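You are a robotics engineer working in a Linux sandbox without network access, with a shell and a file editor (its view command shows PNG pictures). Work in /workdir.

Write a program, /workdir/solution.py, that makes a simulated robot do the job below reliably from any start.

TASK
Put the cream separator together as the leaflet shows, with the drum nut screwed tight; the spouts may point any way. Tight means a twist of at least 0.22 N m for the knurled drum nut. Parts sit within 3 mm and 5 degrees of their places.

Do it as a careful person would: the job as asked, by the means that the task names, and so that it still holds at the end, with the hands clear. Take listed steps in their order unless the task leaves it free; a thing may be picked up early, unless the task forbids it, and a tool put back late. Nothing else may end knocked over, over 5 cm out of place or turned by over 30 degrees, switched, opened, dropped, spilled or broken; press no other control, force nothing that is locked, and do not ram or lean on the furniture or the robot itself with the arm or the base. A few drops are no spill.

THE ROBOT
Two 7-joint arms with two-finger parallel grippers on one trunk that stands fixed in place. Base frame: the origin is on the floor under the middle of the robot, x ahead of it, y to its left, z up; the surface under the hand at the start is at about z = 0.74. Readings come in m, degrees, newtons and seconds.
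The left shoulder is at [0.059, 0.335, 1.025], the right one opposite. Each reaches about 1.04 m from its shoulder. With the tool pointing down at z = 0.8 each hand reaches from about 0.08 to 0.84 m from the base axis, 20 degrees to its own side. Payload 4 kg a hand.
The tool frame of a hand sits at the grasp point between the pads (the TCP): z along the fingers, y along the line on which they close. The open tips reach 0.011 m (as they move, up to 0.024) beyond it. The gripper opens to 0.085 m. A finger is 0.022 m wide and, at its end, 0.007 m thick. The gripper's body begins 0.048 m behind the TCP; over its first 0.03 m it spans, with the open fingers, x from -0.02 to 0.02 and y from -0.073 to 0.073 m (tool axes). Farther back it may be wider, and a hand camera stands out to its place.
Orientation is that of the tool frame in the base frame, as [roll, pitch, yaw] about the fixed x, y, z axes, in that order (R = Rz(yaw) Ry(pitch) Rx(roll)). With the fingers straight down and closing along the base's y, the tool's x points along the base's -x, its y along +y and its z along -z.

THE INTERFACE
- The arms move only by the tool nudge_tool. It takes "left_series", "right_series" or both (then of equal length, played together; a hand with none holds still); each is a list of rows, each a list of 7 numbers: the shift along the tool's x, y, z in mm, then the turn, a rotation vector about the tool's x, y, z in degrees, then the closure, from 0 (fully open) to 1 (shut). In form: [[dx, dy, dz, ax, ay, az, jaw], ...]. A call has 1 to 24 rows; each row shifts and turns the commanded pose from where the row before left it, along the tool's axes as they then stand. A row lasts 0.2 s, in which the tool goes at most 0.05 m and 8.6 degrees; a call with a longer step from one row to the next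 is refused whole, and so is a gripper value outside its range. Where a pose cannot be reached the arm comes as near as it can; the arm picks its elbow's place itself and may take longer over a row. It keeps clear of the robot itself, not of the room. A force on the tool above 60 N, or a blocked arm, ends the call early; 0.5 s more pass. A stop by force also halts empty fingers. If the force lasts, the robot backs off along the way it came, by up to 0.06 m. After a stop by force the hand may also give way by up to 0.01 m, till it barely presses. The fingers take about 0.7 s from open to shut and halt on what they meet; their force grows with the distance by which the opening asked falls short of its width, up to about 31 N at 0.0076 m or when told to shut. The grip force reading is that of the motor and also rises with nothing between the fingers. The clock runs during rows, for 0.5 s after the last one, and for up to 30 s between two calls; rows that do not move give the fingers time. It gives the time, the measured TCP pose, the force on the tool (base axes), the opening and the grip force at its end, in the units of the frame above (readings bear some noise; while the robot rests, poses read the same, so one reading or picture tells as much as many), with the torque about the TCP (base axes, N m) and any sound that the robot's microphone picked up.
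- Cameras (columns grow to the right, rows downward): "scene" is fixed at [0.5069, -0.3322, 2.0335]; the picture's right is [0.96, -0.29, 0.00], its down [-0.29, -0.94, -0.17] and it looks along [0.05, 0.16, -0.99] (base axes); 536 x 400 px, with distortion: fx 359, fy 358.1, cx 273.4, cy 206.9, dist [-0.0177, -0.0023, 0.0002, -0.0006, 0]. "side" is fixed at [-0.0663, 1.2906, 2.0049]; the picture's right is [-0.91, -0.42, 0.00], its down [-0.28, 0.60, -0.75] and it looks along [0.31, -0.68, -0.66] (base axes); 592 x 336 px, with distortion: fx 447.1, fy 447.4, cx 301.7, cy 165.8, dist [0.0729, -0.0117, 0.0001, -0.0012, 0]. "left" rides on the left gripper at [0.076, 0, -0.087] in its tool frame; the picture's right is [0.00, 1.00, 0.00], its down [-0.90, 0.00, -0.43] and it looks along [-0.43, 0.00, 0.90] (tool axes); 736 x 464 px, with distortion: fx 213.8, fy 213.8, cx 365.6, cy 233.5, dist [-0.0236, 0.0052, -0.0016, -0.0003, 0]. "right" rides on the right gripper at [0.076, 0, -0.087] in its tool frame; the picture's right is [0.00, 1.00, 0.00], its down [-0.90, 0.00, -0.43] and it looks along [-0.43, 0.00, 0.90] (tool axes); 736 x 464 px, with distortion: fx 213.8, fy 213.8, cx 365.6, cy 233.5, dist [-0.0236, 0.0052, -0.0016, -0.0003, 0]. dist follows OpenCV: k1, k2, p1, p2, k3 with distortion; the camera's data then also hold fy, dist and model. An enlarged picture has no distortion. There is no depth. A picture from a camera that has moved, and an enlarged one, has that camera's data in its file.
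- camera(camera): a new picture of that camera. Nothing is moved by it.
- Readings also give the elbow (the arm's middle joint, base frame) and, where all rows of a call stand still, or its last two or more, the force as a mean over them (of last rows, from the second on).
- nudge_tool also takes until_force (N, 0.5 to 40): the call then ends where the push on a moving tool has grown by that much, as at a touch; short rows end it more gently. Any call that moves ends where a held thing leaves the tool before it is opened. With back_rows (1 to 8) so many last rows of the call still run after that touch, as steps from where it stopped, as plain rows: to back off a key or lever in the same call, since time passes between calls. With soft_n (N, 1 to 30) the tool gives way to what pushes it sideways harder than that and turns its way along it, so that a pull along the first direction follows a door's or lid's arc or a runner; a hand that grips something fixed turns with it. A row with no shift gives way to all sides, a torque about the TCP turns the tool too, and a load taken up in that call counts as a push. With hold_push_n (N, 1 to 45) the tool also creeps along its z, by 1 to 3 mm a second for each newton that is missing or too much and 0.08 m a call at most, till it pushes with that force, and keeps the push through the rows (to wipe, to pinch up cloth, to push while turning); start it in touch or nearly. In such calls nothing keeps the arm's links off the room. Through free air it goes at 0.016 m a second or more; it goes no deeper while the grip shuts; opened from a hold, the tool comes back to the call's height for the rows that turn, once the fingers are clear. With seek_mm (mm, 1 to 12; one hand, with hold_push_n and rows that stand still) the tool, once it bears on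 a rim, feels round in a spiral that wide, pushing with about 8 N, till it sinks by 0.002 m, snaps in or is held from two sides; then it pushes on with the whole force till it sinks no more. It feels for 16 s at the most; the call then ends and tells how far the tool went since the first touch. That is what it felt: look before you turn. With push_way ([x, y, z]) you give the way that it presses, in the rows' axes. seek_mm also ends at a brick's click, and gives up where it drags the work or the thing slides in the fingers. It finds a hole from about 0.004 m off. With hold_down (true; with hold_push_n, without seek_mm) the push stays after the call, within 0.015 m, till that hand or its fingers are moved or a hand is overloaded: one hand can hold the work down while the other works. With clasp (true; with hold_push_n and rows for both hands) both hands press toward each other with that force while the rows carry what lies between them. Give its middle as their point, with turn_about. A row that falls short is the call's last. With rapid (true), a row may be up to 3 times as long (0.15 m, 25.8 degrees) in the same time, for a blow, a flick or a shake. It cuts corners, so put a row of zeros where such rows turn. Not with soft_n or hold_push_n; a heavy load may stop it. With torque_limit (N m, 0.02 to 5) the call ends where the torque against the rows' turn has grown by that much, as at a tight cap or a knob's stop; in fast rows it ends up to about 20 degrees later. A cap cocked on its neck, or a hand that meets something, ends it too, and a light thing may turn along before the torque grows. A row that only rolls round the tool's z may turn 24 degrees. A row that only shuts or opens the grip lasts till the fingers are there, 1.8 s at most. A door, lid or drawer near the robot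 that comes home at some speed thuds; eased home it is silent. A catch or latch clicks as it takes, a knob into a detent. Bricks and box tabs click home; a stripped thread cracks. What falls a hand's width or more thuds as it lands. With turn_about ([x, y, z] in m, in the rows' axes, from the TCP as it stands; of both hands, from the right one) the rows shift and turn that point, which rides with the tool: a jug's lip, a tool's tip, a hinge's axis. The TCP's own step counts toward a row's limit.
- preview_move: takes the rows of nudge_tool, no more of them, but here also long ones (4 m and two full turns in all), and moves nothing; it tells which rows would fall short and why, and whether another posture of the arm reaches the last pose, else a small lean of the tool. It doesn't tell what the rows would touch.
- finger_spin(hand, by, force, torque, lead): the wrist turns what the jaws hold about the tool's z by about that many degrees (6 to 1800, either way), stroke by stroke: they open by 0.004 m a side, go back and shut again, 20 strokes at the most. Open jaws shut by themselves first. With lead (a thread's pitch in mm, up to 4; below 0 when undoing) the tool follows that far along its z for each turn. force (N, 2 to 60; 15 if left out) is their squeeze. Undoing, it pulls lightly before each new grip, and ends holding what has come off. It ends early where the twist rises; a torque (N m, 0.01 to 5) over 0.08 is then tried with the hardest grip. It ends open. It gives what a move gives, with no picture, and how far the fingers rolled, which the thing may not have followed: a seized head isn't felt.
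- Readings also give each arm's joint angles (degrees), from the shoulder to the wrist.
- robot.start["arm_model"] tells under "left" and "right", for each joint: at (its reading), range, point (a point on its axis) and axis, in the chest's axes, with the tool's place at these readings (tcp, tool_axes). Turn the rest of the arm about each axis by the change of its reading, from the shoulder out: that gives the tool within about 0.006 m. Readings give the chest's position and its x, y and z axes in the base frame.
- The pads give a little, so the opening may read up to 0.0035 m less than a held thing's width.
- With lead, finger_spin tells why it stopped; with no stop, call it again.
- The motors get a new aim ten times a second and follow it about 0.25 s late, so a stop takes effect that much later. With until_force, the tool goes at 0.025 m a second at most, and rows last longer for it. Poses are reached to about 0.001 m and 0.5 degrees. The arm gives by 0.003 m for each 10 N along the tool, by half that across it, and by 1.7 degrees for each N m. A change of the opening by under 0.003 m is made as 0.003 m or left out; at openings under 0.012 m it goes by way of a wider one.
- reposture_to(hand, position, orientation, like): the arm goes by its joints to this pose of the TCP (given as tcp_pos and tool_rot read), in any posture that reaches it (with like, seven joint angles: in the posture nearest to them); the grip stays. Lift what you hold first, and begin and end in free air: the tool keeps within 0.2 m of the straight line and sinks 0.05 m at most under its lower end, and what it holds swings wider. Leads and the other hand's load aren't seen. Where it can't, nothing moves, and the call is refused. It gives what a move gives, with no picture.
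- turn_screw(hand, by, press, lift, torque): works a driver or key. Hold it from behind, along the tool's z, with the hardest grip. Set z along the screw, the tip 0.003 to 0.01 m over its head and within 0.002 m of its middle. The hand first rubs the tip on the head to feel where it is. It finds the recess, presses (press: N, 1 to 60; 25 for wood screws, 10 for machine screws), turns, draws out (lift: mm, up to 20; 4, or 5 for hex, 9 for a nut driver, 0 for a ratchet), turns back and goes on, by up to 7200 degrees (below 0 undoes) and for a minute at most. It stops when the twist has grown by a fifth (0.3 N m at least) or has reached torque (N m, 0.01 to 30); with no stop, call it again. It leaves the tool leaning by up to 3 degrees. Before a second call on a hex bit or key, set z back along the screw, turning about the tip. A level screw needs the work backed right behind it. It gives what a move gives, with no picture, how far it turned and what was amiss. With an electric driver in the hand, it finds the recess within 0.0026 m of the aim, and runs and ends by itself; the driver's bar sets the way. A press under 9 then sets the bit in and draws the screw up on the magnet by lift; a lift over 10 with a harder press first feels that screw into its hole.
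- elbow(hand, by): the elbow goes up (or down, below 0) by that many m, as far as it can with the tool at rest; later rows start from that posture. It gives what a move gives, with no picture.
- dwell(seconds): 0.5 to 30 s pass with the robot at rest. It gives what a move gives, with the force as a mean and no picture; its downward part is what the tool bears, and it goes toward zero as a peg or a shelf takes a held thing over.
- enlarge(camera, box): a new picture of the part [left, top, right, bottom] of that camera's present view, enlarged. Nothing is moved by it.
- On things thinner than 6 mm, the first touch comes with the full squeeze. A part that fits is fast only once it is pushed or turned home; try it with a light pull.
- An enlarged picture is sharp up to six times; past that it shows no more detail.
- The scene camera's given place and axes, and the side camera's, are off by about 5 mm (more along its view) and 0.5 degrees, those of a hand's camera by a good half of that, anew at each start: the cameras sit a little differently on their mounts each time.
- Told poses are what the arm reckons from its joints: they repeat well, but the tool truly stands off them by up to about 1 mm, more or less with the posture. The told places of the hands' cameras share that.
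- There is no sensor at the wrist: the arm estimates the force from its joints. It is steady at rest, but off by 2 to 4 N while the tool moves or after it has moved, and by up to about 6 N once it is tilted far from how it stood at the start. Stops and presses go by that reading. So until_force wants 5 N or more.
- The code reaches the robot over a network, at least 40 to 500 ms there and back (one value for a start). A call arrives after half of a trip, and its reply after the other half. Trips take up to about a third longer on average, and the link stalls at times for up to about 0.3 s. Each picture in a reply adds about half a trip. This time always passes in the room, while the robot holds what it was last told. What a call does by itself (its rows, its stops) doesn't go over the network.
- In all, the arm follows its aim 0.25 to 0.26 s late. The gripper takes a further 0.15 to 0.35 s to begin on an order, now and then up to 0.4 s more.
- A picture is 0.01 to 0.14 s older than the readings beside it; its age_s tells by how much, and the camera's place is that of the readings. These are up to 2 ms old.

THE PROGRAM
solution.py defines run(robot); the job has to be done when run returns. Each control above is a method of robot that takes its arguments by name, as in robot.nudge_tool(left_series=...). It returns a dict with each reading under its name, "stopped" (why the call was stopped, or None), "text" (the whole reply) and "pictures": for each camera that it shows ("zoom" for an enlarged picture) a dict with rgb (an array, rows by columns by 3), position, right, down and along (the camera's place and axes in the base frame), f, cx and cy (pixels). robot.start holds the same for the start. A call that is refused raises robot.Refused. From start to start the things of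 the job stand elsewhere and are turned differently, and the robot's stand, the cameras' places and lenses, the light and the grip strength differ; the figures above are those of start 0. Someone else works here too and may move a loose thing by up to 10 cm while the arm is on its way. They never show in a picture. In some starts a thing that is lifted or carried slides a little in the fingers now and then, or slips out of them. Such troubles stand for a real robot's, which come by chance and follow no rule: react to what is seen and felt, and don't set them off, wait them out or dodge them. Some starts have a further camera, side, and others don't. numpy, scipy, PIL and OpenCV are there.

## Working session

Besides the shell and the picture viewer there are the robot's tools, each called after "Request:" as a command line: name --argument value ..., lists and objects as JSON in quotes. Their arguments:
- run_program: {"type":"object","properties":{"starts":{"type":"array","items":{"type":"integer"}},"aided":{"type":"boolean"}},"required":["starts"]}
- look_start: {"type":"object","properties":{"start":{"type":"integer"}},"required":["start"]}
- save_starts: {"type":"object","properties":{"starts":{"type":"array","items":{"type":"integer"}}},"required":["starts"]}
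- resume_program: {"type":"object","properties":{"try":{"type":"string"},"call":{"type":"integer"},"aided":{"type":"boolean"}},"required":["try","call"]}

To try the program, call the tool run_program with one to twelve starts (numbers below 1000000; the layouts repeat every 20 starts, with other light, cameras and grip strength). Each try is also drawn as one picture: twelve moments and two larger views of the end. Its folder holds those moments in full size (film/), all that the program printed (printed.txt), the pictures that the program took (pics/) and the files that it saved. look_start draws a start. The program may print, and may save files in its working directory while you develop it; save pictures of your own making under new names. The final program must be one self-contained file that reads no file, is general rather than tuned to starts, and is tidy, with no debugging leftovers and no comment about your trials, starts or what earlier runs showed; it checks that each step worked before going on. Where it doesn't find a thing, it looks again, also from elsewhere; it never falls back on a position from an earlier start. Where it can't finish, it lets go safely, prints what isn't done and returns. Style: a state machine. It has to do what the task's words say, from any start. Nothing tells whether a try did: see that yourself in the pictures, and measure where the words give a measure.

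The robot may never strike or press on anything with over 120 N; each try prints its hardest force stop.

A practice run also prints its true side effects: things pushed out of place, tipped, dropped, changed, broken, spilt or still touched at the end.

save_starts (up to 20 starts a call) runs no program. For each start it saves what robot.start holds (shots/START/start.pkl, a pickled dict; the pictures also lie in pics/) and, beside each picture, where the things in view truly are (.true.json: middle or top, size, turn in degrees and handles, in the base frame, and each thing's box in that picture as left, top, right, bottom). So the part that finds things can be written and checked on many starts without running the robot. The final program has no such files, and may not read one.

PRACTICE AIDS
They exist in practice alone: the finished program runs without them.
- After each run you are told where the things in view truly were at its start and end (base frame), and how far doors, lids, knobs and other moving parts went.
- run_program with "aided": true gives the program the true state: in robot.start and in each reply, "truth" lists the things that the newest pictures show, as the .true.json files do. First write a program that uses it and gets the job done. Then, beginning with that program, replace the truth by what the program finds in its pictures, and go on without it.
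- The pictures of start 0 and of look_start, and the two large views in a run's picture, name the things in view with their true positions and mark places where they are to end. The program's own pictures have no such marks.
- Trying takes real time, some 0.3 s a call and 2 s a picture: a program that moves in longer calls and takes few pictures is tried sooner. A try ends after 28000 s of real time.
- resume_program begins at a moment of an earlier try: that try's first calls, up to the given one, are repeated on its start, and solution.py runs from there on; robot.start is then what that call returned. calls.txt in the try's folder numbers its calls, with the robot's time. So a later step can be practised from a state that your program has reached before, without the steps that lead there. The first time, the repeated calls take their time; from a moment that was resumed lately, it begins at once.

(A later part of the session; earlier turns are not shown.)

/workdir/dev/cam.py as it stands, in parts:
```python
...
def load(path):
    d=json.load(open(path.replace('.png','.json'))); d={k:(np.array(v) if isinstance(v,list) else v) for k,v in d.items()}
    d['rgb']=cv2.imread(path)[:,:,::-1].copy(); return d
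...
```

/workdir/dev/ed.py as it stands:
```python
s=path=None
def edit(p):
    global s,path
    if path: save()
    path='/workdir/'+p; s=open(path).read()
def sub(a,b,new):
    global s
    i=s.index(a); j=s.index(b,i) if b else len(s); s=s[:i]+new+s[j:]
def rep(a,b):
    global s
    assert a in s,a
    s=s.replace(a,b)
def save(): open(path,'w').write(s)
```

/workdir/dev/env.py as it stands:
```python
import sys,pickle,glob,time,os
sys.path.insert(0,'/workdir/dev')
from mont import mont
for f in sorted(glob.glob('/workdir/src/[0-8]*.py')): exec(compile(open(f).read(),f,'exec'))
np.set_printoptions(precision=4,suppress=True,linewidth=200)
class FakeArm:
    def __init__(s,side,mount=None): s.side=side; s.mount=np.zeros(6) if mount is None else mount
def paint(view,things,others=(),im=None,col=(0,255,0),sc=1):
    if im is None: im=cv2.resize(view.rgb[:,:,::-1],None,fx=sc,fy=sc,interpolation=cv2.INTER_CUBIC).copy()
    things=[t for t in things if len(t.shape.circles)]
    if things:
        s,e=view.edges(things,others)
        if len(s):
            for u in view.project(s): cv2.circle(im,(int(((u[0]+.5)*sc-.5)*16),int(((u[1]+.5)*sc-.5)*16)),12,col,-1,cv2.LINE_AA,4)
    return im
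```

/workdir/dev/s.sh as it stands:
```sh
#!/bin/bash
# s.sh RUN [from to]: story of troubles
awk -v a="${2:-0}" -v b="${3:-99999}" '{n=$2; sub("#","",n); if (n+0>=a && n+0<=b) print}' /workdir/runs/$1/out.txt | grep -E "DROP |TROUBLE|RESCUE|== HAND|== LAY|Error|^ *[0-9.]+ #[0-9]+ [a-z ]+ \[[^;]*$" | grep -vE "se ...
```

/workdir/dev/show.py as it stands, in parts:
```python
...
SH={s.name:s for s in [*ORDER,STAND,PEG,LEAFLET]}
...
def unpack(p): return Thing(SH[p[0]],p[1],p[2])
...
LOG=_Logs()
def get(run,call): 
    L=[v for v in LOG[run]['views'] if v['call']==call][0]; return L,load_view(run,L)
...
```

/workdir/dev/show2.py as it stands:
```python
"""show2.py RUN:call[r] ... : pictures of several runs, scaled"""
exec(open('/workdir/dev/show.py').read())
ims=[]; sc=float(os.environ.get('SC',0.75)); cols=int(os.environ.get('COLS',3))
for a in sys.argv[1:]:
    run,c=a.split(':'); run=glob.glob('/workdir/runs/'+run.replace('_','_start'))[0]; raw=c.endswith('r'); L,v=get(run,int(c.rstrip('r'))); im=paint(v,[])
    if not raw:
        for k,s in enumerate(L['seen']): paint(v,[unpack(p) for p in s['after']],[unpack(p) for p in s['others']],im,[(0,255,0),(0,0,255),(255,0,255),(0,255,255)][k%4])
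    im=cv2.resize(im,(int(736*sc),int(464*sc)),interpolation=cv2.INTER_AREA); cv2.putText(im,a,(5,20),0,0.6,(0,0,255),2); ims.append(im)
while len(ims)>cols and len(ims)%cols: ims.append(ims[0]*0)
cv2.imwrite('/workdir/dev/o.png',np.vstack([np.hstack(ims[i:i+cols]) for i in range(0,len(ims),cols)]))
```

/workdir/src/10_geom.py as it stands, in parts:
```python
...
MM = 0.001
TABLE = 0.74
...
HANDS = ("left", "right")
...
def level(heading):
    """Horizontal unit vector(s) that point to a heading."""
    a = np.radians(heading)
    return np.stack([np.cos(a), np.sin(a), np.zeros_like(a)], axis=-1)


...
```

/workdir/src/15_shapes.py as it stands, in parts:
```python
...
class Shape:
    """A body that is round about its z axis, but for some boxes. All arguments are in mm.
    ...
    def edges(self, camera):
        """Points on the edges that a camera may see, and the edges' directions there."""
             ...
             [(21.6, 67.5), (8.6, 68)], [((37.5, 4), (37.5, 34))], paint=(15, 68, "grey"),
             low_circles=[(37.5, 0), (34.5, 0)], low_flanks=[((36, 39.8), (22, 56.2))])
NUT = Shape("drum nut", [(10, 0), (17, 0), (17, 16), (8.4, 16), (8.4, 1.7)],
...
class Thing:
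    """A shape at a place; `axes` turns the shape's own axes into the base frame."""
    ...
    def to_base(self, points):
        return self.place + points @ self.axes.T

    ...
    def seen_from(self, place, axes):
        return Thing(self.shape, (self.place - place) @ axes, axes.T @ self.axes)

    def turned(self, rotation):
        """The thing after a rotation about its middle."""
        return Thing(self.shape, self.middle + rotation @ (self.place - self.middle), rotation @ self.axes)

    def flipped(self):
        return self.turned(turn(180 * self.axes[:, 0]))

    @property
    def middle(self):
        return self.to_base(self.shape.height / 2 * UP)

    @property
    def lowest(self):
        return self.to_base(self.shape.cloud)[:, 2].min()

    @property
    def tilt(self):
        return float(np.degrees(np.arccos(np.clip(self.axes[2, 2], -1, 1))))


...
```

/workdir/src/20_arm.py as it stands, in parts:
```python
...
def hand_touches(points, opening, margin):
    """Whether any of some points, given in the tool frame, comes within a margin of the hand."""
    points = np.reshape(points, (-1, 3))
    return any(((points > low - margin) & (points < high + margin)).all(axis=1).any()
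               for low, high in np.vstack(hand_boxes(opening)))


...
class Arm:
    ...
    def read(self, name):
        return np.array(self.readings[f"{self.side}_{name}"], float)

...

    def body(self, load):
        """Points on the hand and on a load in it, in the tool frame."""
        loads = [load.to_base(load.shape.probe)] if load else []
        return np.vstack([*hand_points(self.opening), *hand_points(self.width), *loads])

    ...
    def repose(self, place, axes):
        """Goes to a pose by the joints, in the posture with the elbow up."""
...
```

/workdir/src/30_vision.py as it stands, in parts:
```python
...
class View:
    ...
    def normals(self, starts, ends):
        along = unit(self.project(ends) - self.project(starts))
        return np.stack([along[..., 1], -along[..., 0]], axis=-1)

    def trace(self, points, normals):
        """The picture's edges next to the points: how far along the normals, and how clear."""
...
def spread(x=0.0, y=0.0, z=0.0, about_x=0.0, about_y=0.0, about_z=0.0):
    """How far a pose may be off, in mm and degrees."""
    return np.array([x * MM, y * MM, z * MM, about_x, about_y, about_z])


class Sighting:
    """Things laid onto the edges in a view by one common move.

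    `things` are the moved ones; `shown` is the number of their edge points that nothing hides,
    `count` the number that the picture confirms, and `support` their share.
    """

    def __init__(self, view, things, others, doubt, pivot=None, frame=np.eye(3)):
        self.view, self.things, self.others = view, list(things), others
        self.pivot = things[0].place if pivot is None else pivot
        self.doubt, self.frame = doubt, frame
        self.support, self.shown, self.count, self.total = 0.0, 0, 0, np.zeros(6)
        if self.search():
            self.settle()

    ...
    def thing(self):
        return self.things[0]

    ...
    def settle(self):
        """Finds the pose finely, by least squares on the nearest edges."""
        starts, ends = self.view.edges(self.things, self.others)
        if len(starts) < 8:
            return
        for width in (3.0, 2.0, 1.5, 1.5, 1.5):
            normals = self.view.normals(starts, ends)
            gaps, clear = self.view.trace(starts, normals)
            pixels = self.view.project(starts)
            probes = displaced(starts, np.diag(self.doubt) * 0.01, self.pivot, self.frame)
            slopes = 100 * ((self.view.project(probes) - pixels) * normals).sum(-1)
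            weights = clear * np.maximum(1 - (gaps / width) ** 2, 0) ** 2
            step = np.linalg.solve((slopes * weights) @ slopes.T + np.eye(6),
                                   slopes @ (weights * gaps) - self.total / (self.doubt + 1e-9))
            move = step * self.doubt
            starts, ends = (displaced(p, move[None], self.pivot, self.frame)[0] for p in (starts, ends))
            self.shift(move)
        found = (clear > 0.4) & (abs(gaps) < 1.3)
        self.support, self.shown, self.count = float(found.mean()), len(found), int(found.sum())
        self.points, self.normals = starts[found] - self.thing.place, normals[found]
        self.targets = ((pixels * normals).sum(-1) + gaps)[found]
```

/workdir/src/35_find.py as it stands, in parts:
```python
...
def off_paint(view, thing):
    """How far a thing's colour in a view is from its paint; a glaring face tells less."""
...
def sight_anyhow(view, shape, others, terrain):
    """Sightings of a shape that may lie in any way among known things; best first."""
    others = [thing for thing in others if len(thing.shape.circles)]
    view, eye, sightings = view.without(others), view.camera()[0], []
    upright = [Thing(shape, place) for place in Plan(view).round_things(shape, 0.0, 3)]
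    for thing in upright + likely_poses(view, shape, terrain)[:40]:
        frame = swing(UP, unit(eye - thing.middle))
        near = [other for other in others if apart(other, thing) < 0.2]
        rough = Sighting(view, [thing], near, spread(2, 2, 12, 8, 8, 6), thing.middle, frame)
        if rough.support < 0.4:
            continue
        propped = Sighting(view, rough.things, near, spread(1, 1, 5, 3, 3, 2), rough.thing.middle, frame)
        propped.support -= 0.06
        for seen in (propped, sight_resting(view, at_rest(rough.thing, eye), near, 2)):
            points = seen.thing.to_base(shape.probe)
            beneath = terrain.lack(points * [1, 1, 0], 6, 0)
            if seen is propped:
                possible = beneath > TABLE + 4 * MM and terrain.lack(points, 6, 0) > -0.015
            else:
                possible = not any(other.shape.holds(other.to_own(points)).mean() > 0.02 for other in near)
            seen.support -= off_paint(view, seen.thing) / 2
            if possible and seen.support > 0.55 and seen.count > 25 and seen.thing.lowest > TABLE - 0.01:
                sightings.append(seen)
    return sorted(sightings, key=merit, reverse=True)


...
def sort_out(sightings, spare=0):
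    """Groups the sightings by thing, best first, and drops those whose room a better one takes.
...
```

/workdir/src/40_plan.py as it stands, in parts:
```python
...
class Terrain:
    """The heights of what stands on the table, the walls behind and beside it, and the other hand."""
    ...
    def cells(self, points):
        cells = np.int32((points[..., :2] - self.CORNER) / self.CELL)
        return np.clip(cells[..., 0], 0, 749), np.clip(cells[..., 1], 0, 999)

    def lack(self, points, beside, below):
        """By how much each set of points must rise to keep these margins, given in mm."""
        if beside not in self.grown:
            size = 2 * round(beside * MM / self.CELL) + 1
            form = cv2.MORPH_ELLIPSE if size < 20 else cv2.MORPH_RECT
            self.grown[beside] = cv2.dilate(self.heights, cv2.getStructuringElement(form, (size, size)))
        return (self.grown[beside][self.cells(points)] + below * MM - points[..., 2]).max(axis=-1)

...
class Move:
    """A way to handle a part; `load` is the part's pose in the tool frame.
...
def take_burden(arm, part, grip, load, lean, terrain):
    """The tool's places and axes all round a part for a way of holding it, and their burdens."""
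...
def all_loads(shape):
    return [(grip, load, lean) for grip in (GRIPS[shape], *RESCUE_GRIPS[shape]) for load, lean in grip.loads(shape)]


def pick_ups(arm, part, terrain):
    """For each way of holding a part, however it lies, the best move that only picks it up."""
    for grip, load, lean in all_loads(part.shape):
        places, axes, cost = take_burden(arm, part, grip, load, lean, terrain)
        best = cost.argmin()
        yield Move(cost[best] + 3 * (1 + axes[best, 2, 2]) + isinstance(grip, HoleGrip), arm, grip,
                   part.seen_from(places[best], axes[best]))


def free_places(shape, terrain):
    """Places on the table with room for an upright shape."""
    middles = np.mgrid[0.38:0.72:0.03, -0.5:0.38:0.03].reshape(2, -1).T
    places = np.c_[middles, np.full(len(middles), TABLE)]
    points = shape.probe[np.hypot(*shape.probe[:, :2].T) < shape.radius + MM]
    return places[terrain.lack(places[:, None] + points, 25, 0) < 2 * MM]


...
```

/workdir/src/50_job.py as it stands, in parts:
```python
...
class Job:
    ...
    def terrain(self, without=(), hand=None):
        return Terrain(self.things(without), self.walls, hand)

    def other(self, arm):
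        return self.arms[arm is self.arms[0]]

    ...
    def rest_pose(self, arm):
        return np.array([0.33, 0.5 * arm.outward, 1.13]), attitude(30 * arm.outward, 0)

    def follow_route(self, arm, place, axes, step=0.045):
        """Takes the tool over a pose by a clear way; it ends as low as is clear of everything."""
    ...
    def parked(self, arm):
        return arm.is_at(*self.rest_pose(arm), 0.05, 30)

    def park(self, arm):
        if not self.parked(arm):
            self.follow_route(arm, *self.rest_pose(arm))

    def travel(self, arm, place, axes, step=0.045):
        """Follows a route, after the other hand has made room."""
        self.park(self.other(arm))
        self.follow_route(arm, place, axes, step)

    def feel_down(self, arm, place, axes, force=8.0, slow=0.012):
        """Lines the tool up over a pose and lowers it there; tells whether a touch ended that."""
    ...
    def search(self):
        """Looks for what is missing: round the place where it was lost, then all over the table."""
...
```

```bash
cd /workdir; python3 - <<'EOF'
import glob,re
for f in sorted(glob.glob('runs/03[34]*/out.txt')):
    prev={}; out=[]; st=''
    for l in open(f):
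        if '==' in l: st=l.split('==')[1].split()[0]
        m=re.search(r'#(\d+)\s+\. (\w+) ([lr]) .*j=\[([^\]]*)\]',l)
        if not m: continue
        j=[int(v) for v in m.group(4).split()]; h=m.group(3)
        bad=abs(j[2])>60
        if bad and not prev.get(h,(0,))[0]: out.append('#%s %s %s %s'%(m.group(1),st,h,j[:3]))
        prev[h]=(bad,j)
    if out: print(f[5:16],out[:6])
EOF
bash dev/s.sh 034_start85 455; echo; bash dev/s.sh 034_start90; echo; bash dev/s.sh 034_start87; echo;  bash dev/s.sh 034_start84
```

```text
033_start79 ['#145 CARRY r [-42, 40, -71]']
033_start80 ['#158 CARRY r [-29, 40, -61]']
034_start84 ['#242 SEARCH l [32, -2, 63]', '#256 SEARCH l [46, -3, 76]', '#262 SEARCH l [49, -4, 78]']
034_start85 ['#569 SEARCH l [80, -34, 68]']
034_start87 ['#129 SEARCH r [19, 9, 61]', '#176 SEARCH r [5, 11, 63]', '#180 SEARCH r [31, -3, 61]', '#206 SEARCH r [87, 43, 64]']
034_start89 ['#225 CARRY r [-40, 36, -62]']
034_start93 ['#312 TAKE l [47, -3, 77]', '#374 SEARCH l [62, -12, 80]']
#462 DROP drum hood 12/19 [600 -288 934]
#488 drum hood [716 -37 777] t90
#488 TROUBLE 2 no hand can bring the drum hood to its place
#576 TROUBLE 5 the drum hood is not to be found
#662 TROUBLE 8 the drum hood is not to be found
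#686 drum hood [715 -34 785] t89
#686 TROUBLE 9 no hand can bring the drum hood to its place
#705 drum hood [793 18 827] t92
#705 TROUBLE 10 no hand can bring the drum hood to its place

#33 DROP drum base 10/13 [628 -201 869]
#37 TROUBLE 2 the drum base is not seen on its seat
#51 drum base [608 -173 861] t148
#51 TROUBLE 3 no hand can bring the drum base to its place
#65 drum base [608 -173 861] t148
#65 TROUBLE 4 no hand can bring the drum base to its place
#75 drum base [609 -174 861] t148
#75 TROUBLE 5 no hand can bring the drum base to its place
#85 drum base [608 -173 861] t148
#85 TROUBLE 6 no hand can bring the drum base to its place
#89 drum base [608 -174 861] t148
#89 TROUBLE 7 no hand can bring the drum base to its place
#93 drum base [609 -173 861] t148
#93 TROUBLE 8 no hand can bring the drum base to its place
#107 drum base [609 -173 861] t148
#107 TROUBLE 9 no hand can bring the drum base to its place
#121 drum base [609 -173 861] t148
#121 TROUBLE 10 no hand can bring the drum base to its place

#34 DROP drum base 12/15 [503 -209 869]
#38 TROUBLE 2 the drum base is not seen on its seat
#49 drum base [505 -175 861] t150
#49 TROUBLE 3 no hand can bring the drum base to its place
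#53 drum base [506 -170 850] t30
#93 DROP distributor 15/18 [503 -214 940. ]
#97 TROUBLE 2 the distributor is not seen on its seat
#140 TROUBLE 5 the distributor is not to be found
#186 TROUBLE 8 the distributor is not to be found
#232 TROUBLE 11 the distributor is not to be found

#73 bowl [813 -651 743]
#82 DROP drum base 3/13 [470 -137. 831]
#93 float [532 -109 744] t8
#121 DROP distributor 7/16 [502 -231 936]
#130 tap [310 -308 753] t93
#130 == TAKE 2 distributor at [399 -159 766 ] tilt 106 right cost 6 lean -13 take 42 w23 h28 RESCUE
#139 == HAND_OVER 2 right cost 1 spot [455 59 867] 
#152 == LAY 2 left cost 1 spot [440. -110. 740.] 
#197 DROP cone disc 1/18 [511 -48 806]
#269 cone disc [378 -442 779] t87
#269 == TAKE 4 cone disc at [377 -442 779] tilt 87 right cost 6 lean -18 take 14 w57 h0 RESCUE
#271 TROUBLE 4 the cone disc is not where it was
#306 cone disc [520 -13 764] t1
#418 DROP parting cone 16/22 [605 -210 941]
#425 parting cone [696 -144 767] t180
#425 == TAKE 11 parting cone at [696 -144 766] tilt 180 right cost 6 lean -0 take 15 w57 h0 RESCUE
#434 == HAND_OVER 11 right cost 0 spot [428 203 963] 
#446 == LAY 11 left cost 0 spot [440. -110. 740.] 
#492 DROP drum nut 10/13 [579 -249 938. ]
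#496 TROUBLE 2 the drum nut is not seen on its seat
#593 TROUBLE 5 the drum nut is not to be found
#606 drum nut [309 -124 757] t90
#606 == TAKE 13 drum nut at [309 -124 756] tilt 90 right cost 6 lean -15 take 0 w34 h8 RESCUE
#609 TROUBLE 6 the drum nut is not where it was
#617 drum nut [310 -166 751] t92
#617 TROUBLE 7 no hand can bring the drum nut to its place
#623 drum nut [329 -227 747] t88
#623 TROUBLE 8 no hand can bring the drum nut to its place
#639 drum nut [311 -235 759] t93
#639 == TAKE 13 drum nut at [311 -235 759] tilt 93 left cost 6 lean 12 take -0 w34 h8 RESCUE
#643 TROUBLE 9 the drum nut is not where it was
#661 drum nut [311 -530 775] t92
#661 == TAKE 13 drum nut at [311 -530 774] tilt 92 right cost 6 lean -17 take 0 w34 h8 RESCUE
#663 TROUBLE 10 the drum nut is not where it was
```

```bash
cd /workdir; python3 - <<'EOF'
import pickle
for r,a,b in (('84',492,520),('87',93,112),('85',462,500),('90',33,55)):
    L=pickle.load(open('runs/034_start%s/log.pkl'%r,'rb'))['views']
    print(r,[v['call'] for v in L if a<=v['call']<=b])
EOF
cat dev/t21.py
```

```text
84 [493, 496, 500, 502, 504, 506, 508, 510, 512, 514, 516, 518]
87 [94, 97, 101, 104, 106, 108, 111]
85 [463, 467, 469, 472, 474, 476, 478, 480, 482, 484, 486, 488, 490, 492, 494, 496, 498, 500]
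90 [34, 37, 41, 43, 45, 47, 49, 51, 53, 55]
"""t21.py RUN:call:shape ... : general detection on recorded views"""
exec(open('/workdir/dev/show.py').read())
ims=[]; sc=float(os.environ.get('SC',0.55)); cols=int(os.environ.get('COLS',4))
for a in sys.argv[1:]:
    run,c,name=a.split(':'); run=glob.glob('/workdir/runs/'+run.replace('_','_start'))[0]; L,v=get(run,int(c)); shape=globals()[name]
    d=[s for n,s in LOG[run]['snaps'] if s['calls']<=max(int(c),40)][-1]; v.arm.wood=d['arms'][HANDS.index(L['side'])][1]
    others=[unpack(p) for k in ('stack','loose','fixed') for p in d[k] if k!='loose' or (p[0]!=shape.name or (shape is DISC and p[1][2]>0.76))]
    t=time.time(); S=sight_anyhow(v,shape,others,Terrain(others,d['walls'])); t=time.time()-t
    print(a,'%.1fs'%t,len(S),' | '.join('%s low %.0f tilt %.0f %.2f/%d'%(np.round(s.thing.middle[:2]*1e3).astype(int),(s.thing.lowest-TABLE)*1e3,s.thing.tilt,s.support,s.count) for s in S[:4]))
    im=paint(v,[])
    for s,col in list(zip(S[:1],[(0,255,0)]))[::-1]: paint(v,[s.thing],[],im,col)
    im=cv2.resize(im,(int(736*sc),int(464*sc)),interpolation=cv2.INTER_AREA); cv2.putText(im,a,(5,20),0,0.5,(0,0,255),1); ims.append(im)
while len(ims)>cols and len(ims)%cols: ims.append(ims[0]*0)
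cv2.imwrite('/workdir/dev/o.png',np.vstack([np.hstack(ims[i:i+cols]) for i in range(0,len(ims),cols)]))
```

```bash
cd /workdir; SC=0.55 python3 dev/t21.py 034_84:496:NUT 034_84:500:NUT 034_84:502:NUT 034_84:504:NUT 034_87:97:DISTRIBUTOR 034_87:101:DISTRIBUTOR 034_87:104:DISTRIBUTOR 034_87:106:DISTRIBUTOR 034_85:467:HOOD 034_85:486:HOOD 034_85:488:HOOD 034_90:51:DRUM_BASE
```

```text
034_84:496:NUT 1.0s 0 
034_84:500:NUT 3.3s 13 [ 785 -304] low 18 tilt 117 0.79/86 | [ 787 -305] low 14 tilt 63 0.79/86 | [ 785 -307] low 18 tilt 63 0.78/87 | [ 788 -306] low 12 tilt 117 0.79/78
034_84:502:NUT 2.3s 13 [ 791 -308] low 27 tilt 90 0.81/83 | [ 791 -308] low 27 tilt 90 0.81/83 | [ 791 -308] low 27 tilt 90 0.81/83 | [ 791 -308] low 27 tilt 90 0.80/82
034_84:504:NUT 3.6s 10 [ 786 -303] low 17 tilt 117 0.81/84 | [ 783 -302] low 23 tilt 116 0.78/74 | [ 782 -304] low 24 tilt 64 0.77/72 | [ 783 -297] low 22 tilt 115 0.72/79
034_87:97:DISTRIBUTOR 2.1s 5 [ 521 -162] low 85 tilt 37 0.78/99 | [ 521 -162] low 85 tilt 37 0.74/98 | [ 521 -162] low 85 tilt 37 0.70/98 | [ 521 -162] low 85 tilt 37 0.68/97
034_87:101:DISTRIBUTOR 3.1s 2 [ 520 -162] low 86 tilt 37 0.60/92 | [ 520 -162] low 86 tilt 37 0.59/90
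034_87:104:DISTRIBUTOR 4.0s 0 
034_87:106:DISTRIBUTOR 3.1s 0 
034_85:467:HOOD 4.3s 0 
034_85:486:HOOD 5.0s 4 [756 -32] low 8 tilt 80 0.73/154 | [746  -2] low -0 tilt 90 0.61/86 | [803 -26] low 40 tilt 82 0.60/116 | [801  -2] low -2 tilt 78 0.56/79
034_85:488:HOOD 4.3s 21 [774 -21] low 117 tilt 91 0.77/135 | [749 -28] low 6 tilt 89 0.74/156 | [749 -28] low 7 tilt 89 0.73/156 | [749 -28] low -0 tilt 90 0.74/145
034_90:51:DRUM_BASE 3.6s 4 [ 617 -189] low 89 tilt 32 0.81/90 | [ 595 -152] low 39 tilt 148 0.72/82 | [ 617 -187] low 46 tilt 48 0.63/48 | [ 620 -193] low 49 tilt 136 0.58/65
```

View /workdir/dev/o.png

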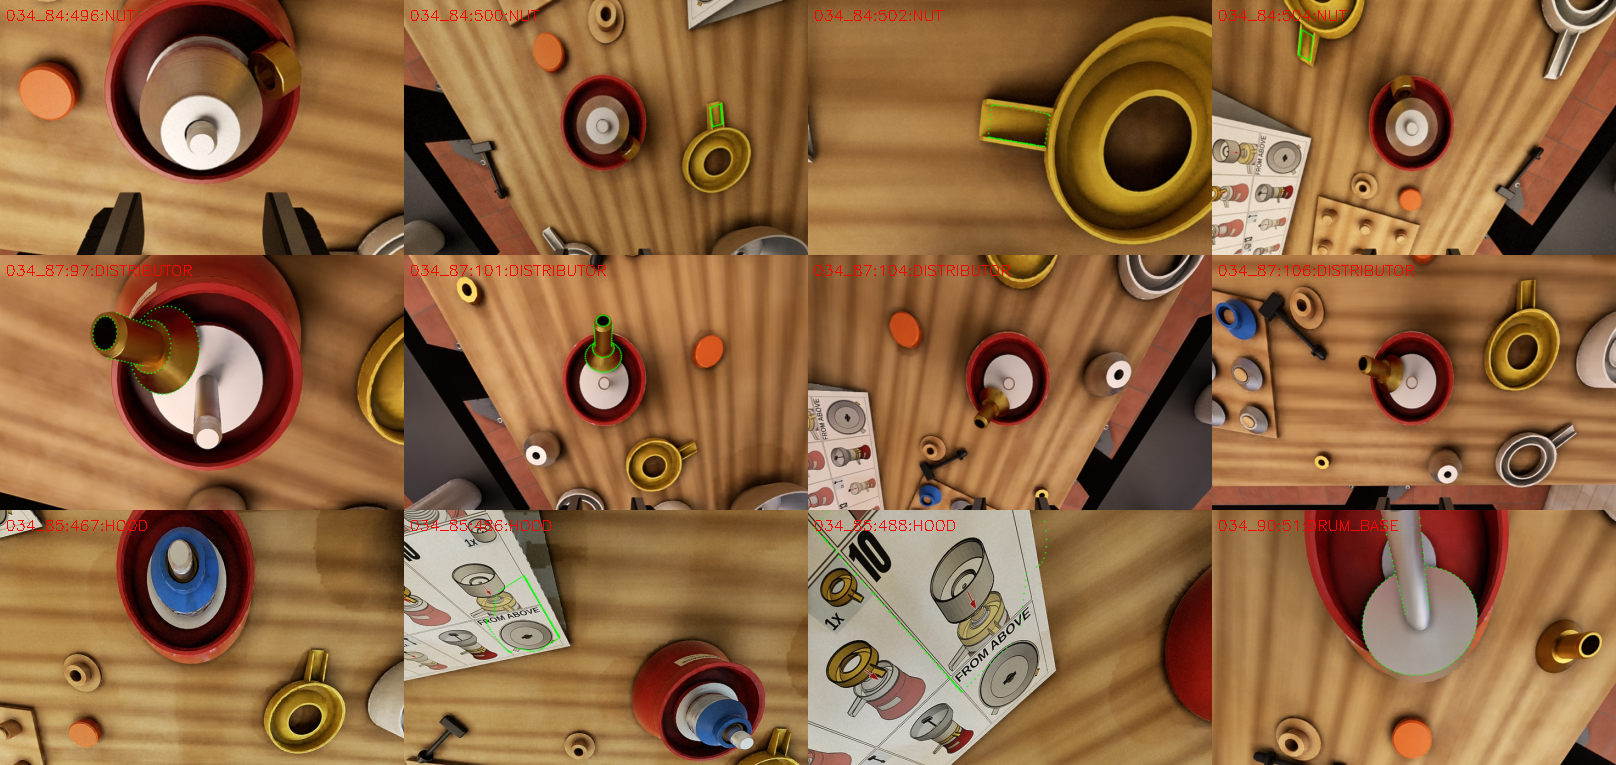

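```bash
cd /workdir; head -qn1 dev/t*.py | cut -c1-150; grep -l best_rescue dev/*.py; cat dev/show.py
```

```text
from meas import *
exec(open('/workdir/dev/env.py').read())
"""offline plan of all the steps from the first CHOOSE snapshot of runs"""
exec(open('/workdir/dev/t11.py').read())
"""t13.py RUN shape x y : why a survey missed a thing"""
"""t14.py RUNS : replay the detection of surveys"""
exec(open('/workdir/dev/show.py').read())
"""t16.py RUNS : crops of the tap's surroundings as a map"""
"""offline walk through all routes of a layout"""
import sys,pickle,glob; sys.path.insert(0,'dev')
exec(open('/workdir/dev/show.py').read())
"""t21.py RUN:call:shape ... : general detection on recorded views"""
"""t22.py RUNS: z torques of the last tightening"""
import re,glob
import sys,pickle,glob; sys.path.insert(0,'dev')
exec(open('/workdir/dev/env.py').read())
exec(open('/workdir/dev/env.py').read())
exec(open('/workdir/dev/env.py').read())
exec(open('/workdir/dev/env.py').read())
exec(open('/workdir/dev/env.py').read())
exec(open('/workdir/dev/show.py').read())
"""show.py RUN call [call...] : pictures with the fitted edges"""
exec(open('/workdir/dev/env.py').read())
SH={s.name:s for s in [*ORDER,STAND,PEG,LEAFLET]}
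SH["rack"]=PEG
def unpack(p): return Thing(SH[p[0]],p[1],p[2])
def load_view(run,L):
    fs=sorted(glob.glob(f'{run}/pics/*_zoom.png'),key=lambda f:int(os.path.basename(f).split('_')[0])) 
    first=min(v['call'] for v in LOG[run]['views']); 
    idx=[v['call'] for v in LOG[run]['views']].index(L['call'])
    f=fs[idx+len(fs)-len(LOG[run]['views'])]
    rgb=cv2.imread(f)[:,:,::-1].copy(); p,a,fo,c=L['told']
    pic=dict(rgb=rgb,position=p,right=a[0],down=a[1],along=a[2],f=fo,cx=c[0],cy=c[1])
    tp,ta,w=L['tool']; pads,front,_=hand_boxes(w)
    return View(pic,FakeArm(L['side'],L['mount']),[tp+box_points(lo-MM,hi+MM,1.0)@ta.T for lo,hi in (*pads,*front)])
class _Logs(dict):
    def __missing__(s,run): s[run]=pickle.load(open(run+'/log.pkl','rb')); return s[run]
LOG=_Logs()
def get(run,call): 
    L=[v for v in LOG[run]['views'] if v['call']==call][0]; return L,load_view(run,L)
if __file__.endswith('show.py'):
    run=sys.argv[1]; ims=[]
    for c in sys.argv[2:]:
        raw=c.endswith('r'); L,v=get(run,int(c.rstrip('r'))); im=paint(v,[])
        if not raw:
            for k,s in enumerate(L['seen']):
                paint(v,[unpack(p) for p in s['after']],[unpack(p) for p in s['others']],im,[(0,255,0),(0,0,255),(255,0,255),(0,255,255)][k%4])
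        cv2.putText(im,c,(5,20),0,0.7,(0,0,255),2); ims.append(im)
    while len(ims)>1 and len(ims)%2: ims.append(ims[0]*0)
    out=np.vstack([np.hstack(ims[i:i+2]) for i in range(0,len(ims),2)])
    cv2.imwrite('/workdir/dev/o.png',out)
```

```bash
cd /workdir; nproc; free -g | head -2; cat dev/env.py; cat > /tmp/e.py <<'EOF'
exec(open('/workdir/dev/ed.py').read())
edit('src/30_vision.py')
rep('''    `count` the number that the picture confirms, and `support` their share.
''','''    `count` the number that the picture confirms, `support` their share, and `weakest` that
    share among the edges of the direction for which it is least.
''')
rep('''        self.support, self.shown, self.count, self.total = 0.0, 0, 0, np.zeros(6)
''','''        self.support, self.weakest, self.shown, self.count, self.total = 0.0, 0.0, 0, 0, np.zeros(6)
''')
rep('''        self.points, self.normals = starts''','''        weights = (normals @ level(np.arange(0.0, 180.0, 15.0))[:, :2].T) ** 4
        self.weakest = ((found @ weights + 1) / (weights.sum(axis=0) + 1)).min()
        self.points, self.normals = starts''')
save()
EOF
python3 /tmp/e.py
cat > dev/t30.py <<'EOF'
"""t30.py RUNS : all candidates of the general detection in the recorded search views -> /tmp/t30.pkl"""
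import os; os.environ['OMP_NUM_THREADS']=os.environ['OPENBLAS_NUM_THREADS']='1'
exec(open('/workdir/dev/show.py').read())
cv2.setNumThreads(1)
import multiprocessing as mp
def work(a):
    run,c,name,k,truth=a; L,v=get(run,c); shape=SH[name]; d=LOG[run]['snaps'][k][1]; v.arm.wood=d['arms'][HANDS.index(L['side'])][1]
    others=[unpack(p) for kk in ('stack','loose','fixed') for p in d[kk]]; T=Terrain(others,d['walls'])
    out=[]
    for g in sort_out(sight_anyhow(v,shape,others,T),2):
        s=g[0]; pts=s.thing.to_base(shape.probe); under=(T.heights[T.cells(pts)]-pts[:,2]>0.003).mean()
        out.append(dict(run=run,call=c,name=name,mid=s.thing.middle,tilt=s.thing.tilt,sup=s.support,weak=s.weakest,count=s.count,under=under,paint=off_paint(v,s.thing),low=s.thing.lowest-TABLE,
                        true=truth is not None and np.linalg.norm(s.thing.middle-truth)<0.012))
    return out
jobs=[]
for run in sys.argv[1:]:
    S=LOG[run]['snaps']
    for k,(n,d) in enumerate(S[:-1]):
        if n!='SEARCH' or not d['part']: continue
        name=d['part'][0]
        if name=='tap': continue
        nxt=[i for i in range(k,len(S)) if S[i][0]=='LIFT' and S[i][1]['part'][0]==name]
        truth=unpack(S[nxt[0]][1]['part']).middle if nxt else None
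        calls=[v['call'] for v in LOG[run]['views'] if d['calls']<v['call']<=S[k+1][1]['calls']]
        jobs+=[(run,c,name,k,truth) for c in calls[:int(os.environ.get('N',12))]]
print(len(jobs))
R=[r for o in mp.Pool(int(os.environ.get('P',4))).map(work,jobs,1) for r in o]
pickle.dump(R,open('/tmp/t30.pkl','wb'))
EOF
time python3 dev/t30.py runs/034_start8* runs/034_start9* runs/033_start7* runs/033_start8*
```

```text
2
               total        used        free      shared  buff/cache   available
Mem:               3           0           3           0           0           3
import sys,pickle,glob,time,os
sys.path.insert(0,'/workdir/dev')
from mont import mont
for f in sorted(glob.glob('/workdir/src/[0-8]*.py')): exec(compile(open(f).read(),f,'exec'))
np.set_printoptions(precision=4,suppress=True,linewidth=200)
class FakeArm:
    def __init__(s,side,mount=None): s.side=side; s.mount=np.zeros(6) if mount is None else mount
def paint(view,things,others=(),im=None,col=(0,255,0),sc=1):
    if im is None: im=cv2.resize(view.rgb[:,:,::-1],None,fx=sc,fy=sc,interpolation=cv2.INTER_CUBIC).copy()
    things=[t for t in things if len(t.shape.circles)]
    if things:
        s,e=view.edges(things,others)
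        if len(s):
            for u in view.project(s): cv2.circle(im,(int(((u[0]+.5)*sc-.5)*16),int(((u[1]+.5)*sc-.5)*16)),12,col,-1,cv2.LINE_AA,4)
    return im
406
Still running in the background as job /tmp/bash_jobs.1000/c86c5380a243 (pid 7821).
```

```bash
cd /workdir; cat > /tmp/a.py <<'EOF'
import pickle,numpy as np
R=[r for r in pickle.load(open('/tmp/t30.pkl','rb')) if r['sup']>0.58]
f=lambda r:'%s:%d %s %s t%.0f s%.2f w%.2f n%d u%.2f p%.2f l%.0f'%(r['run'][5:8]+r['run'][-2:],r['call'],r['name'][-5:],np.round(r['mid']*1e3).astype(int),r['tilt'],r['sup'],r['weak'],r['count'],r['under'],r['paint'],r['low']*1e3)
T=[r for r in R if r['true']]; F=[r for r in R if not r['true']]
print(len(T),len(F))
for k in ('sup','weak','under','paint','count'):
    print(k,'true',np.percentile([r[k] for r in T],[0,5,10,25,50,90,100]).round(2),'false',np.percentile([r[k] for r in F],[0,10,25,50,75,90,100]).round(2))
print('weak true'); [print(f(r)) for r in sorted(T,key=lambda r:r['weak'])[:8]]
G=[r for r in F if r['under']<0.3 and r['weak']>0.45 and r['sup']>0.62]
print('left false',len(G),'of',sum(r['sup']>0.62 for r in F)); [print(f(r)) for r in sorted(G,key=lambda r:-r['weak'])[:40]]
EOF
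python3 /tmp/a.py
```

```text
95 431
sup true [0.59 0.64 0.67 0.77 0.95 1.   1.  ] false [0.58 0.6  0.63 0.68 0.74 0.8  1.  ]
weak true [0.49 0.57 0.62 0.74 0.93 1.   1.  ] false [0.05 0.08 0.18 0.34 0.58 0.72 1.  ]
under true [0.   0.   0.   0.   0.   0.02 0.11] false [0.   0.   0.   0.07 0.51 0.88 1.  ]
paint true [0.   0.   0.   0.   0.   0.   0.04] false [0.   0.   0.   0.   0.04 0.11 0.52]
count true [ 50.   60.7  78.8  97.  117.  130.  310. ] false [ 28.   50.   66.5  77.  108.  143.  166. ]
weak true
03485:410  cone [ 521 -204  761] t114 s0.66 w0.49 n63 u0.00 p0.00 l0
03484:128 butor [ 379 -178  759] t106 s0.64 w0.52 n76 u0.01 p0.00 l-0
03493:373  hood [ 421 -243  775] t118 s0.59 w0.53 n102 u0.00 p0.00 l0
03493:380  hood [ 421 -242  775] t118 s0.66 w0.55 n115 u0.00 p0.00 l0
03493:386  hood [ 422 -242  775] t118 s0.66 w0.57 n130 u0.00 p0.00 l-0
03485:80 butor [ 508 -261  759] t106 s0.64 w0.58 n81 u0.00 p0.00 l-0
03489:62 butor [ 421 -115  759] t106 s0.71 w0.58 n85 u0.00 p0.00 l-0
03484:202  disc [520 -14 772] t1 s0.61 w0.59 n82 u0.03 p0.00 l24
left false 98 of 349
03486:118  base [ 539 -542  827] t178 s0.94 w1.00 n72 u0.00 p0.00 l40
03486:128  base [ 535 -541  827] t170 s0.94 w1.00 n72 u0.00 p0.00 l40
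03486:135  base [ 532 -539  830] t165 s0.94 w1.00 n85 u0.00 p0.00 l44
03486:92  base [ 532 -540  822] t177 s0.94 w1.00 n72 u0.00 p0.00 l35
03486:124  base [ 539 -547  826] t179 s0.94 w1.00 n72 u0.00 p0.00 l40
03488:268  disc [337  90 748] t0 s1.00 w1.00 n122 u0.00 p0.00 l-0
03488:270  disc [337  90 748] t0 s1.00 w1.00 n122 u0.00 p0.00 l0
03486:105  base [ 532 -540  830] t166 s0.94 w1.00 n83 u0.00 p0.00 l44
03493:134  disc [382  59 748] t0 s1.00 w1.00 n122 u0.00 p0.00 l0
03486:101  base [ 536 -540  826] t174 s0.94 w1.00 n72 u0.00 p0.00 l39
03486:149  base [ 529 -539  830] t166 s0.94 w1.00 n86 u0.00 p0.00 l43
03493:136  disc [382  59 748] t0 s0.99 w0.98 n121 u0.00 p0.00 l0
03486:90  base [ 533 -542  822] t162 s0.91 w0.92 n83 u0.00 p0.00 l36
03485:502  hood [736  42 896] t89 s0.85 w0.91 n42 u0.00 p0.00 l118
03486:147  base [ 539 -557  835] t177 s0.89 w0.91 n84 u0.00 p0.00 l48
03490:65  base [ 618 -189  890] t32 s0.82 w0.85 n92 u0.00 p0.00 l90
03490:51  base [ 617 -189  890] t32 s0.81 w0.84 n90 u0.00 p0.00 l89
03490:89  base [ 617 -189  890] t32 s0.81 w0.83 n92 u0.00 p0.00 l89
03490:85  base [ 618 -189  890] t32 s0.80 w0.83 n89 u0.00 p0.00 l89
03490:47  base [ 618 -189  890] t32 s0.81 w0.81 n110 u0.00 p0.00 l89
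03490:43  base [ 618 -189  890] t32 s0.80 w0.80 n109 u0.00 p0.00 l89
03490:111  base [ 618 -189  890] t32 s0.80 w0.80 n109 u0.00 p0.00 l89
03492:47  base [ 675 -103  764] t112 s0.83 w0.80 n130 u0.00 p0.00 l0
03490:61  base [ 618 -189  890] t32 s0.79 w0.79 n108 u0.00 p0.00 l89
03490:97  base [ 618 -189  890] t32 s0.79 w0.79 n108 u0.00 p0.00 l90
03490:103  base [ 618 -189  890] t32 s0.78 w0.78 n108 u0.00 p0.00 l89
03490:121  base [ 618 -189  890] t32 s0.78 w0.78 n107 u0.00 p0.00 l90
03485:601  hood [735  44 899] t88 s0.82 w0.77 n51 u0.00 p0.00 l121
03485:502  hood [765  50 898] t103 s0.78 w0.77 n46 u0.20 p0.00 l121
03490:93  base [ 618 -189  890] t32 s0.78 w0.77 n107 u0.00 p0.00 l89
03493:376  hood [ 369 -480  773] t157 s0.77 w0.76 n133 u0.12 p0.07 l-6
03492:49  base [ 675 -103  764] t112 s0.82 w0.75 n100 u0.00 p0.09 l-0
03490:81  base [ 618 -189  890] t32 s0.77 w0.75 n105 u0.00 p0.00 l89
03490:55  base [ 618 -189  890] t32 s0.77 w0.75 n106 u0.00 p0.00 l90
03490:71  base [ 618 -189  890] t32 s0.77 w0.75 n106 u0.00 p0.00 l89
03493:378  hood [ 369 -481  775] t169 s0.77 w0.75 n138 u0.10 p0.13 l-3
03486:59  base [ 782 -364  813] t171 s0.78 w0.74 n81 u0.00 p0.00 l26
03492:69  base [ 675 -103  764] t112 s0.76 w0.74 n95 u0.00 p0.11 l-0
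03492:57  base [ 675 -103  764] t112 s0.77 w0.72 n95 u0.00 p0.10 l-0
03492:63  base [ 674 -103  764] t112 s0.71 w0.72 n92 u0.00 p0.10 l-0
```

```bash
cd /workdir; SC=0.7 python3 dev/show2.py 034_93:400 034_93:402 034_93:404 034_93:412 034_93:407 034_93:386r
```

```text
(no output)
```

View /workdir/dev/o.png

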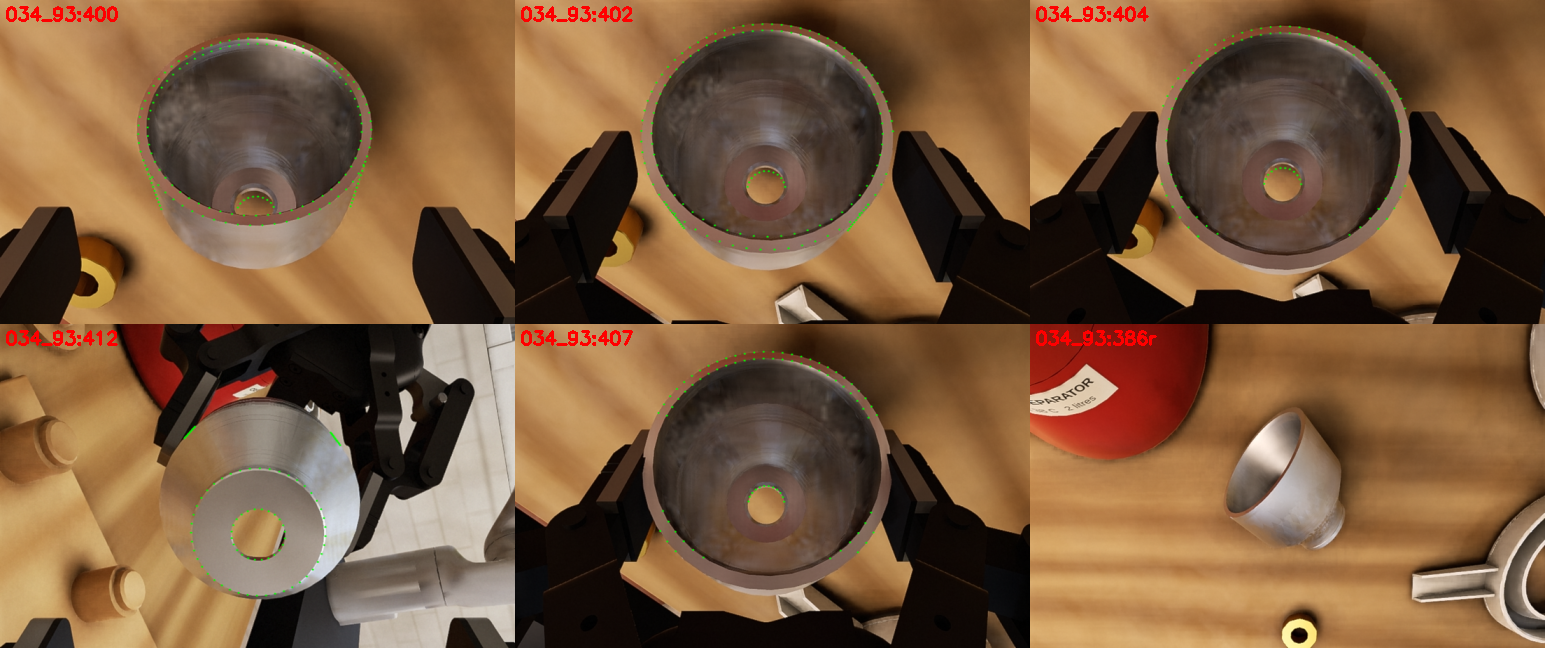

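```bash
cd /workdir; cat > /tmp/h.py <<'EOF'
exec(open('/workdir/dev/show.py').read())
run='runs/034_start93'
for c in (400,402,404,412,386):
    L,v=get(run,c); t=unpack(L['seen'][-1]['after'][0]) if L['seen'] else unpack(get(run,400)[0]['seen'][-1]['after'][0])
    s=Sighting(v,[t],[],spread(2,2,2,3,3),t.middle,t.axes); s=Sighting(v,s.things,[],spread(1,1,1,2,2),t.middle,t.axes)
    out=[]
    for z in np.arange(36,44.1,1):
        sh=Shape('h',[(34.5, 0), (37.5, 0), (37.5, z), (20.5, 58), (21.6, 59), (21.6, 68), (8.6, 68),(8.6, 55), (18, 55), (34.5, 36)],[(37.5,z)])
        th=Thing(sh,s.thing.place,s.thing.axes); a,b=v.edges([th],[]); 
        if len(a)<3: continue
        g,cl=v.trace(a,v.normals(a,b)); out.append('%d:%.2f'%(z,((cl>0.4)&(abs(g)<1)).mean()))
    print(c,'sup %.2f tilt %.1f low %.1f'%(s.support,s.thing.tilt,(s.thing.lowest-TABLE)*1e3),out)
EOF
python3 /tmp/h.py
```

```text
400 sup 0.94 tilt 119.7 low -1.7 ['36:0.43', '37:0.96', '38:0.75', '39:0.32', '40:0.21', '41:0.14', '42:0.11', '43:0.11', '44:0.14']
402 sup 0.95 tilt 119.7 low -1.5 ['36:0.92', '37:1.00', '38:1.00', '39:1.00', '40:0.82', '41:0.73', '42:0.73', '43:0.45', '44:0.45']
404 sup 0.94 tilt 120.5 low -2.3 []
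412 sup 0.88 tilt 74.9 low 102.0 ['36:0.19', '37:0.26', '38:0.69', '39:0.57', '40:0.18', '41:0.15', '42:0.15', '43:0.13', '44:0.12']
386 sup 0.80 tilt 119.8 low -1.6 ['36:0.12', '37:0.34', '38:0.31', '39:0.31', '40:0.25', '41:0.19', '42:0.19', '43:0.12', '44:0.19']
```

```bash
cd /workdir; cat > /tmp/e.py <<'EOF'
exec(open('/workdir/dev/ed.py').read())
edit('src/15_shapes.py')
rep('''(20.5, 58), (21.6, 59), (21.6, 68), (8.6, 68),
              (8.6, 55), (18, 55), (34.5, 36)],''','''(20.5, 58), (21.6, 59), (21.6, 66), (20.4, 68),
              (8.6, 68), (8.6, 55), (18, 55), (34.5, 36)],''')
rep('low_circles=[(37.5, 0), (34.5, 0)]','low_circles=[(37.5, 0), (34.5, 0), (37.5, 38)]')
edit('src/20_arm.py')
rep('''    def body(self, load):''','''    @property
    def flipped(self):
        """Whether the shoulder has gone over backward, where it soon meets a limit."""
        _, pitch, roll = self.read("joint angles")[:3]
        return pitch < 0 and abs(roll) > 50

    def body(self, load):''')
edit('src/35_find.py')
sub('''            points = seen.thing.to_base(shape.probe)
            beneath''','''    return sorted(sightings, key=merit, reverse=True)''','''            points = seen.thing.to_base(shape.probe)
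            buried = (terrain.lack(points[:, None], 0, -3) > 0).mean() > 0.25
            floating = seen is propped and (terrain.lack(points * [1, 1, 0], 6, 0) < TABLE + 4 * MM
                                            or terrain.lack(points, 6, 0) < -0.015)
            seen.support -= off_paint(view, seen.thing) / 2
            if seen.support > 0.55 and seen.weakest > 0.45 and seen.count > 40 and not (
                    buried or floating or seen.thing.lowest < TABLE - 0.01):
                sightings.append(seen)
''')
edit('src/40_plan.py')
sub('''def pick_ups(arm, part, terrain):''','''def free_places''','''def pick_ups(arm, part, terrain):
    """For each way of holding a part, however it lies, the best move that comes down to pick it up."""
    for grip, load, lean in all_loads(part.shape):
        places, axes, costs = take_burden(arm, part, grip, load, lean, terrain)
        place, axes, cost = places[costs.argmin()], axes[costs.argmin()], costs.min()
        load, inside = part.seen_from(place, axes), isinstance(grip, HoleGrip)
        way = load.to_base(part.shape.probe) - np.arange(0.004, 0.06, 0.008)[:, None, None] * axes[2]
        if np.isfinite(cost) and (inside or not hand_touches(way, grip.opening, 0.4 * MM)):
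            yield Move(cost + 3 * (1 + axes[2, 2]) + inside, arm, grip, load)


''')
edit('src/50_job.py')
rep('''        if not self.parked(arm):
            self.follow_route(arm, *self.rest_pose(arm))
''','''        if not self.parked(arm):
            self.follow_route(arm, *self.rest_pose(arm))
        if arm.flipped:
            arm.repose(*self.rest_pose(arm))
''')
rep('''        self.park(self.other(arm))
        self.follow_route(arm, place, axes, step)''','''        self.park(self.other(arm))
        if arm.flipped:
            self.park(arm)
        self.follow_route(arm, place, axes, step)''')
save()
EOF
python3 /tmp/e.py; cat dev/t11.py | head -30
```

```text
"""offline plan of all the steps from the first CHOOSE snapshot of runs"""
exec(open('/workdir/dev/show.py').read())
def note(*a): pass
class R: Refused=KeyError
def job(d):
    r=R(); r.start=dict(d['start']); r.start['pictures']={h:None for h in HANDS}
    j=Job(r)
    for a in j.arms:
        p,ax=j.rest_pose(a); j.readings[a.side+'_tcp_pos']=p; j.readings[a.side+'_tool_rot']=Rotation.from_matrix(ax).as_euler('xyz',degrees=True); j.readings[a.side+'_grip_width']=0.085
    j.stack,j.loose,j.fixed=([unpack(p) for p in d[k]] for k in('stack','loose','fixed')); j.walls=d['walls']
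    pegs=[t for t in j.fixed if t.shape is PEG]; j.fixed=[t for t in j.fixed if t not in pegs]+drying_board(pegs); return j
def desc(j):
    m=j.move; take=holding(j.part,m.load)[1]
    return '%s:%s%.1f L%d %d>%d%s'%(j.part.shape.name.split()[-1][:4],m.arm.side[0],m.cost,round(np.degrees(np.arcsin(take[2,0]))),wrap(tool_heading(take)),wrap(tool_heading(m.put)),' lay(%d,%d)'%tuple(m.spot.middle[:2]*1000) if m.spot else '')
if __file__.endswith('t11.py'):
  for run in sys.argv[1:]:
    d=[s for n,s in LOG[run]['snaps'] if n=='CHOOSE'][0]; j=job(d); out=[]
    tap=[t for t in j.loose if t.shape is TAP]
    while len(j.stack)<len(STEPS):
        shape=ORDER[len(j.stack)]; t=time.time()
        try: st=j.choose()
        except Trouble as e: st=None
        if st is State.TAKE:
            if shape is TAP or j.move.cost>2.6 : out.append(desc(j))
            j.loose.remove(j.part)
            if j.move.spot: j.loose.append(j.move.spot); continue
            ax=j.move.put@j.move.load.axes
        else:
            out.append(('MISSING ' if st else 'INFEASIBLE ')+shape.name); ax=np.eye(3)
            if not st: j.loose.remove([t for t in j.loose if t.shape is shape][0])
```

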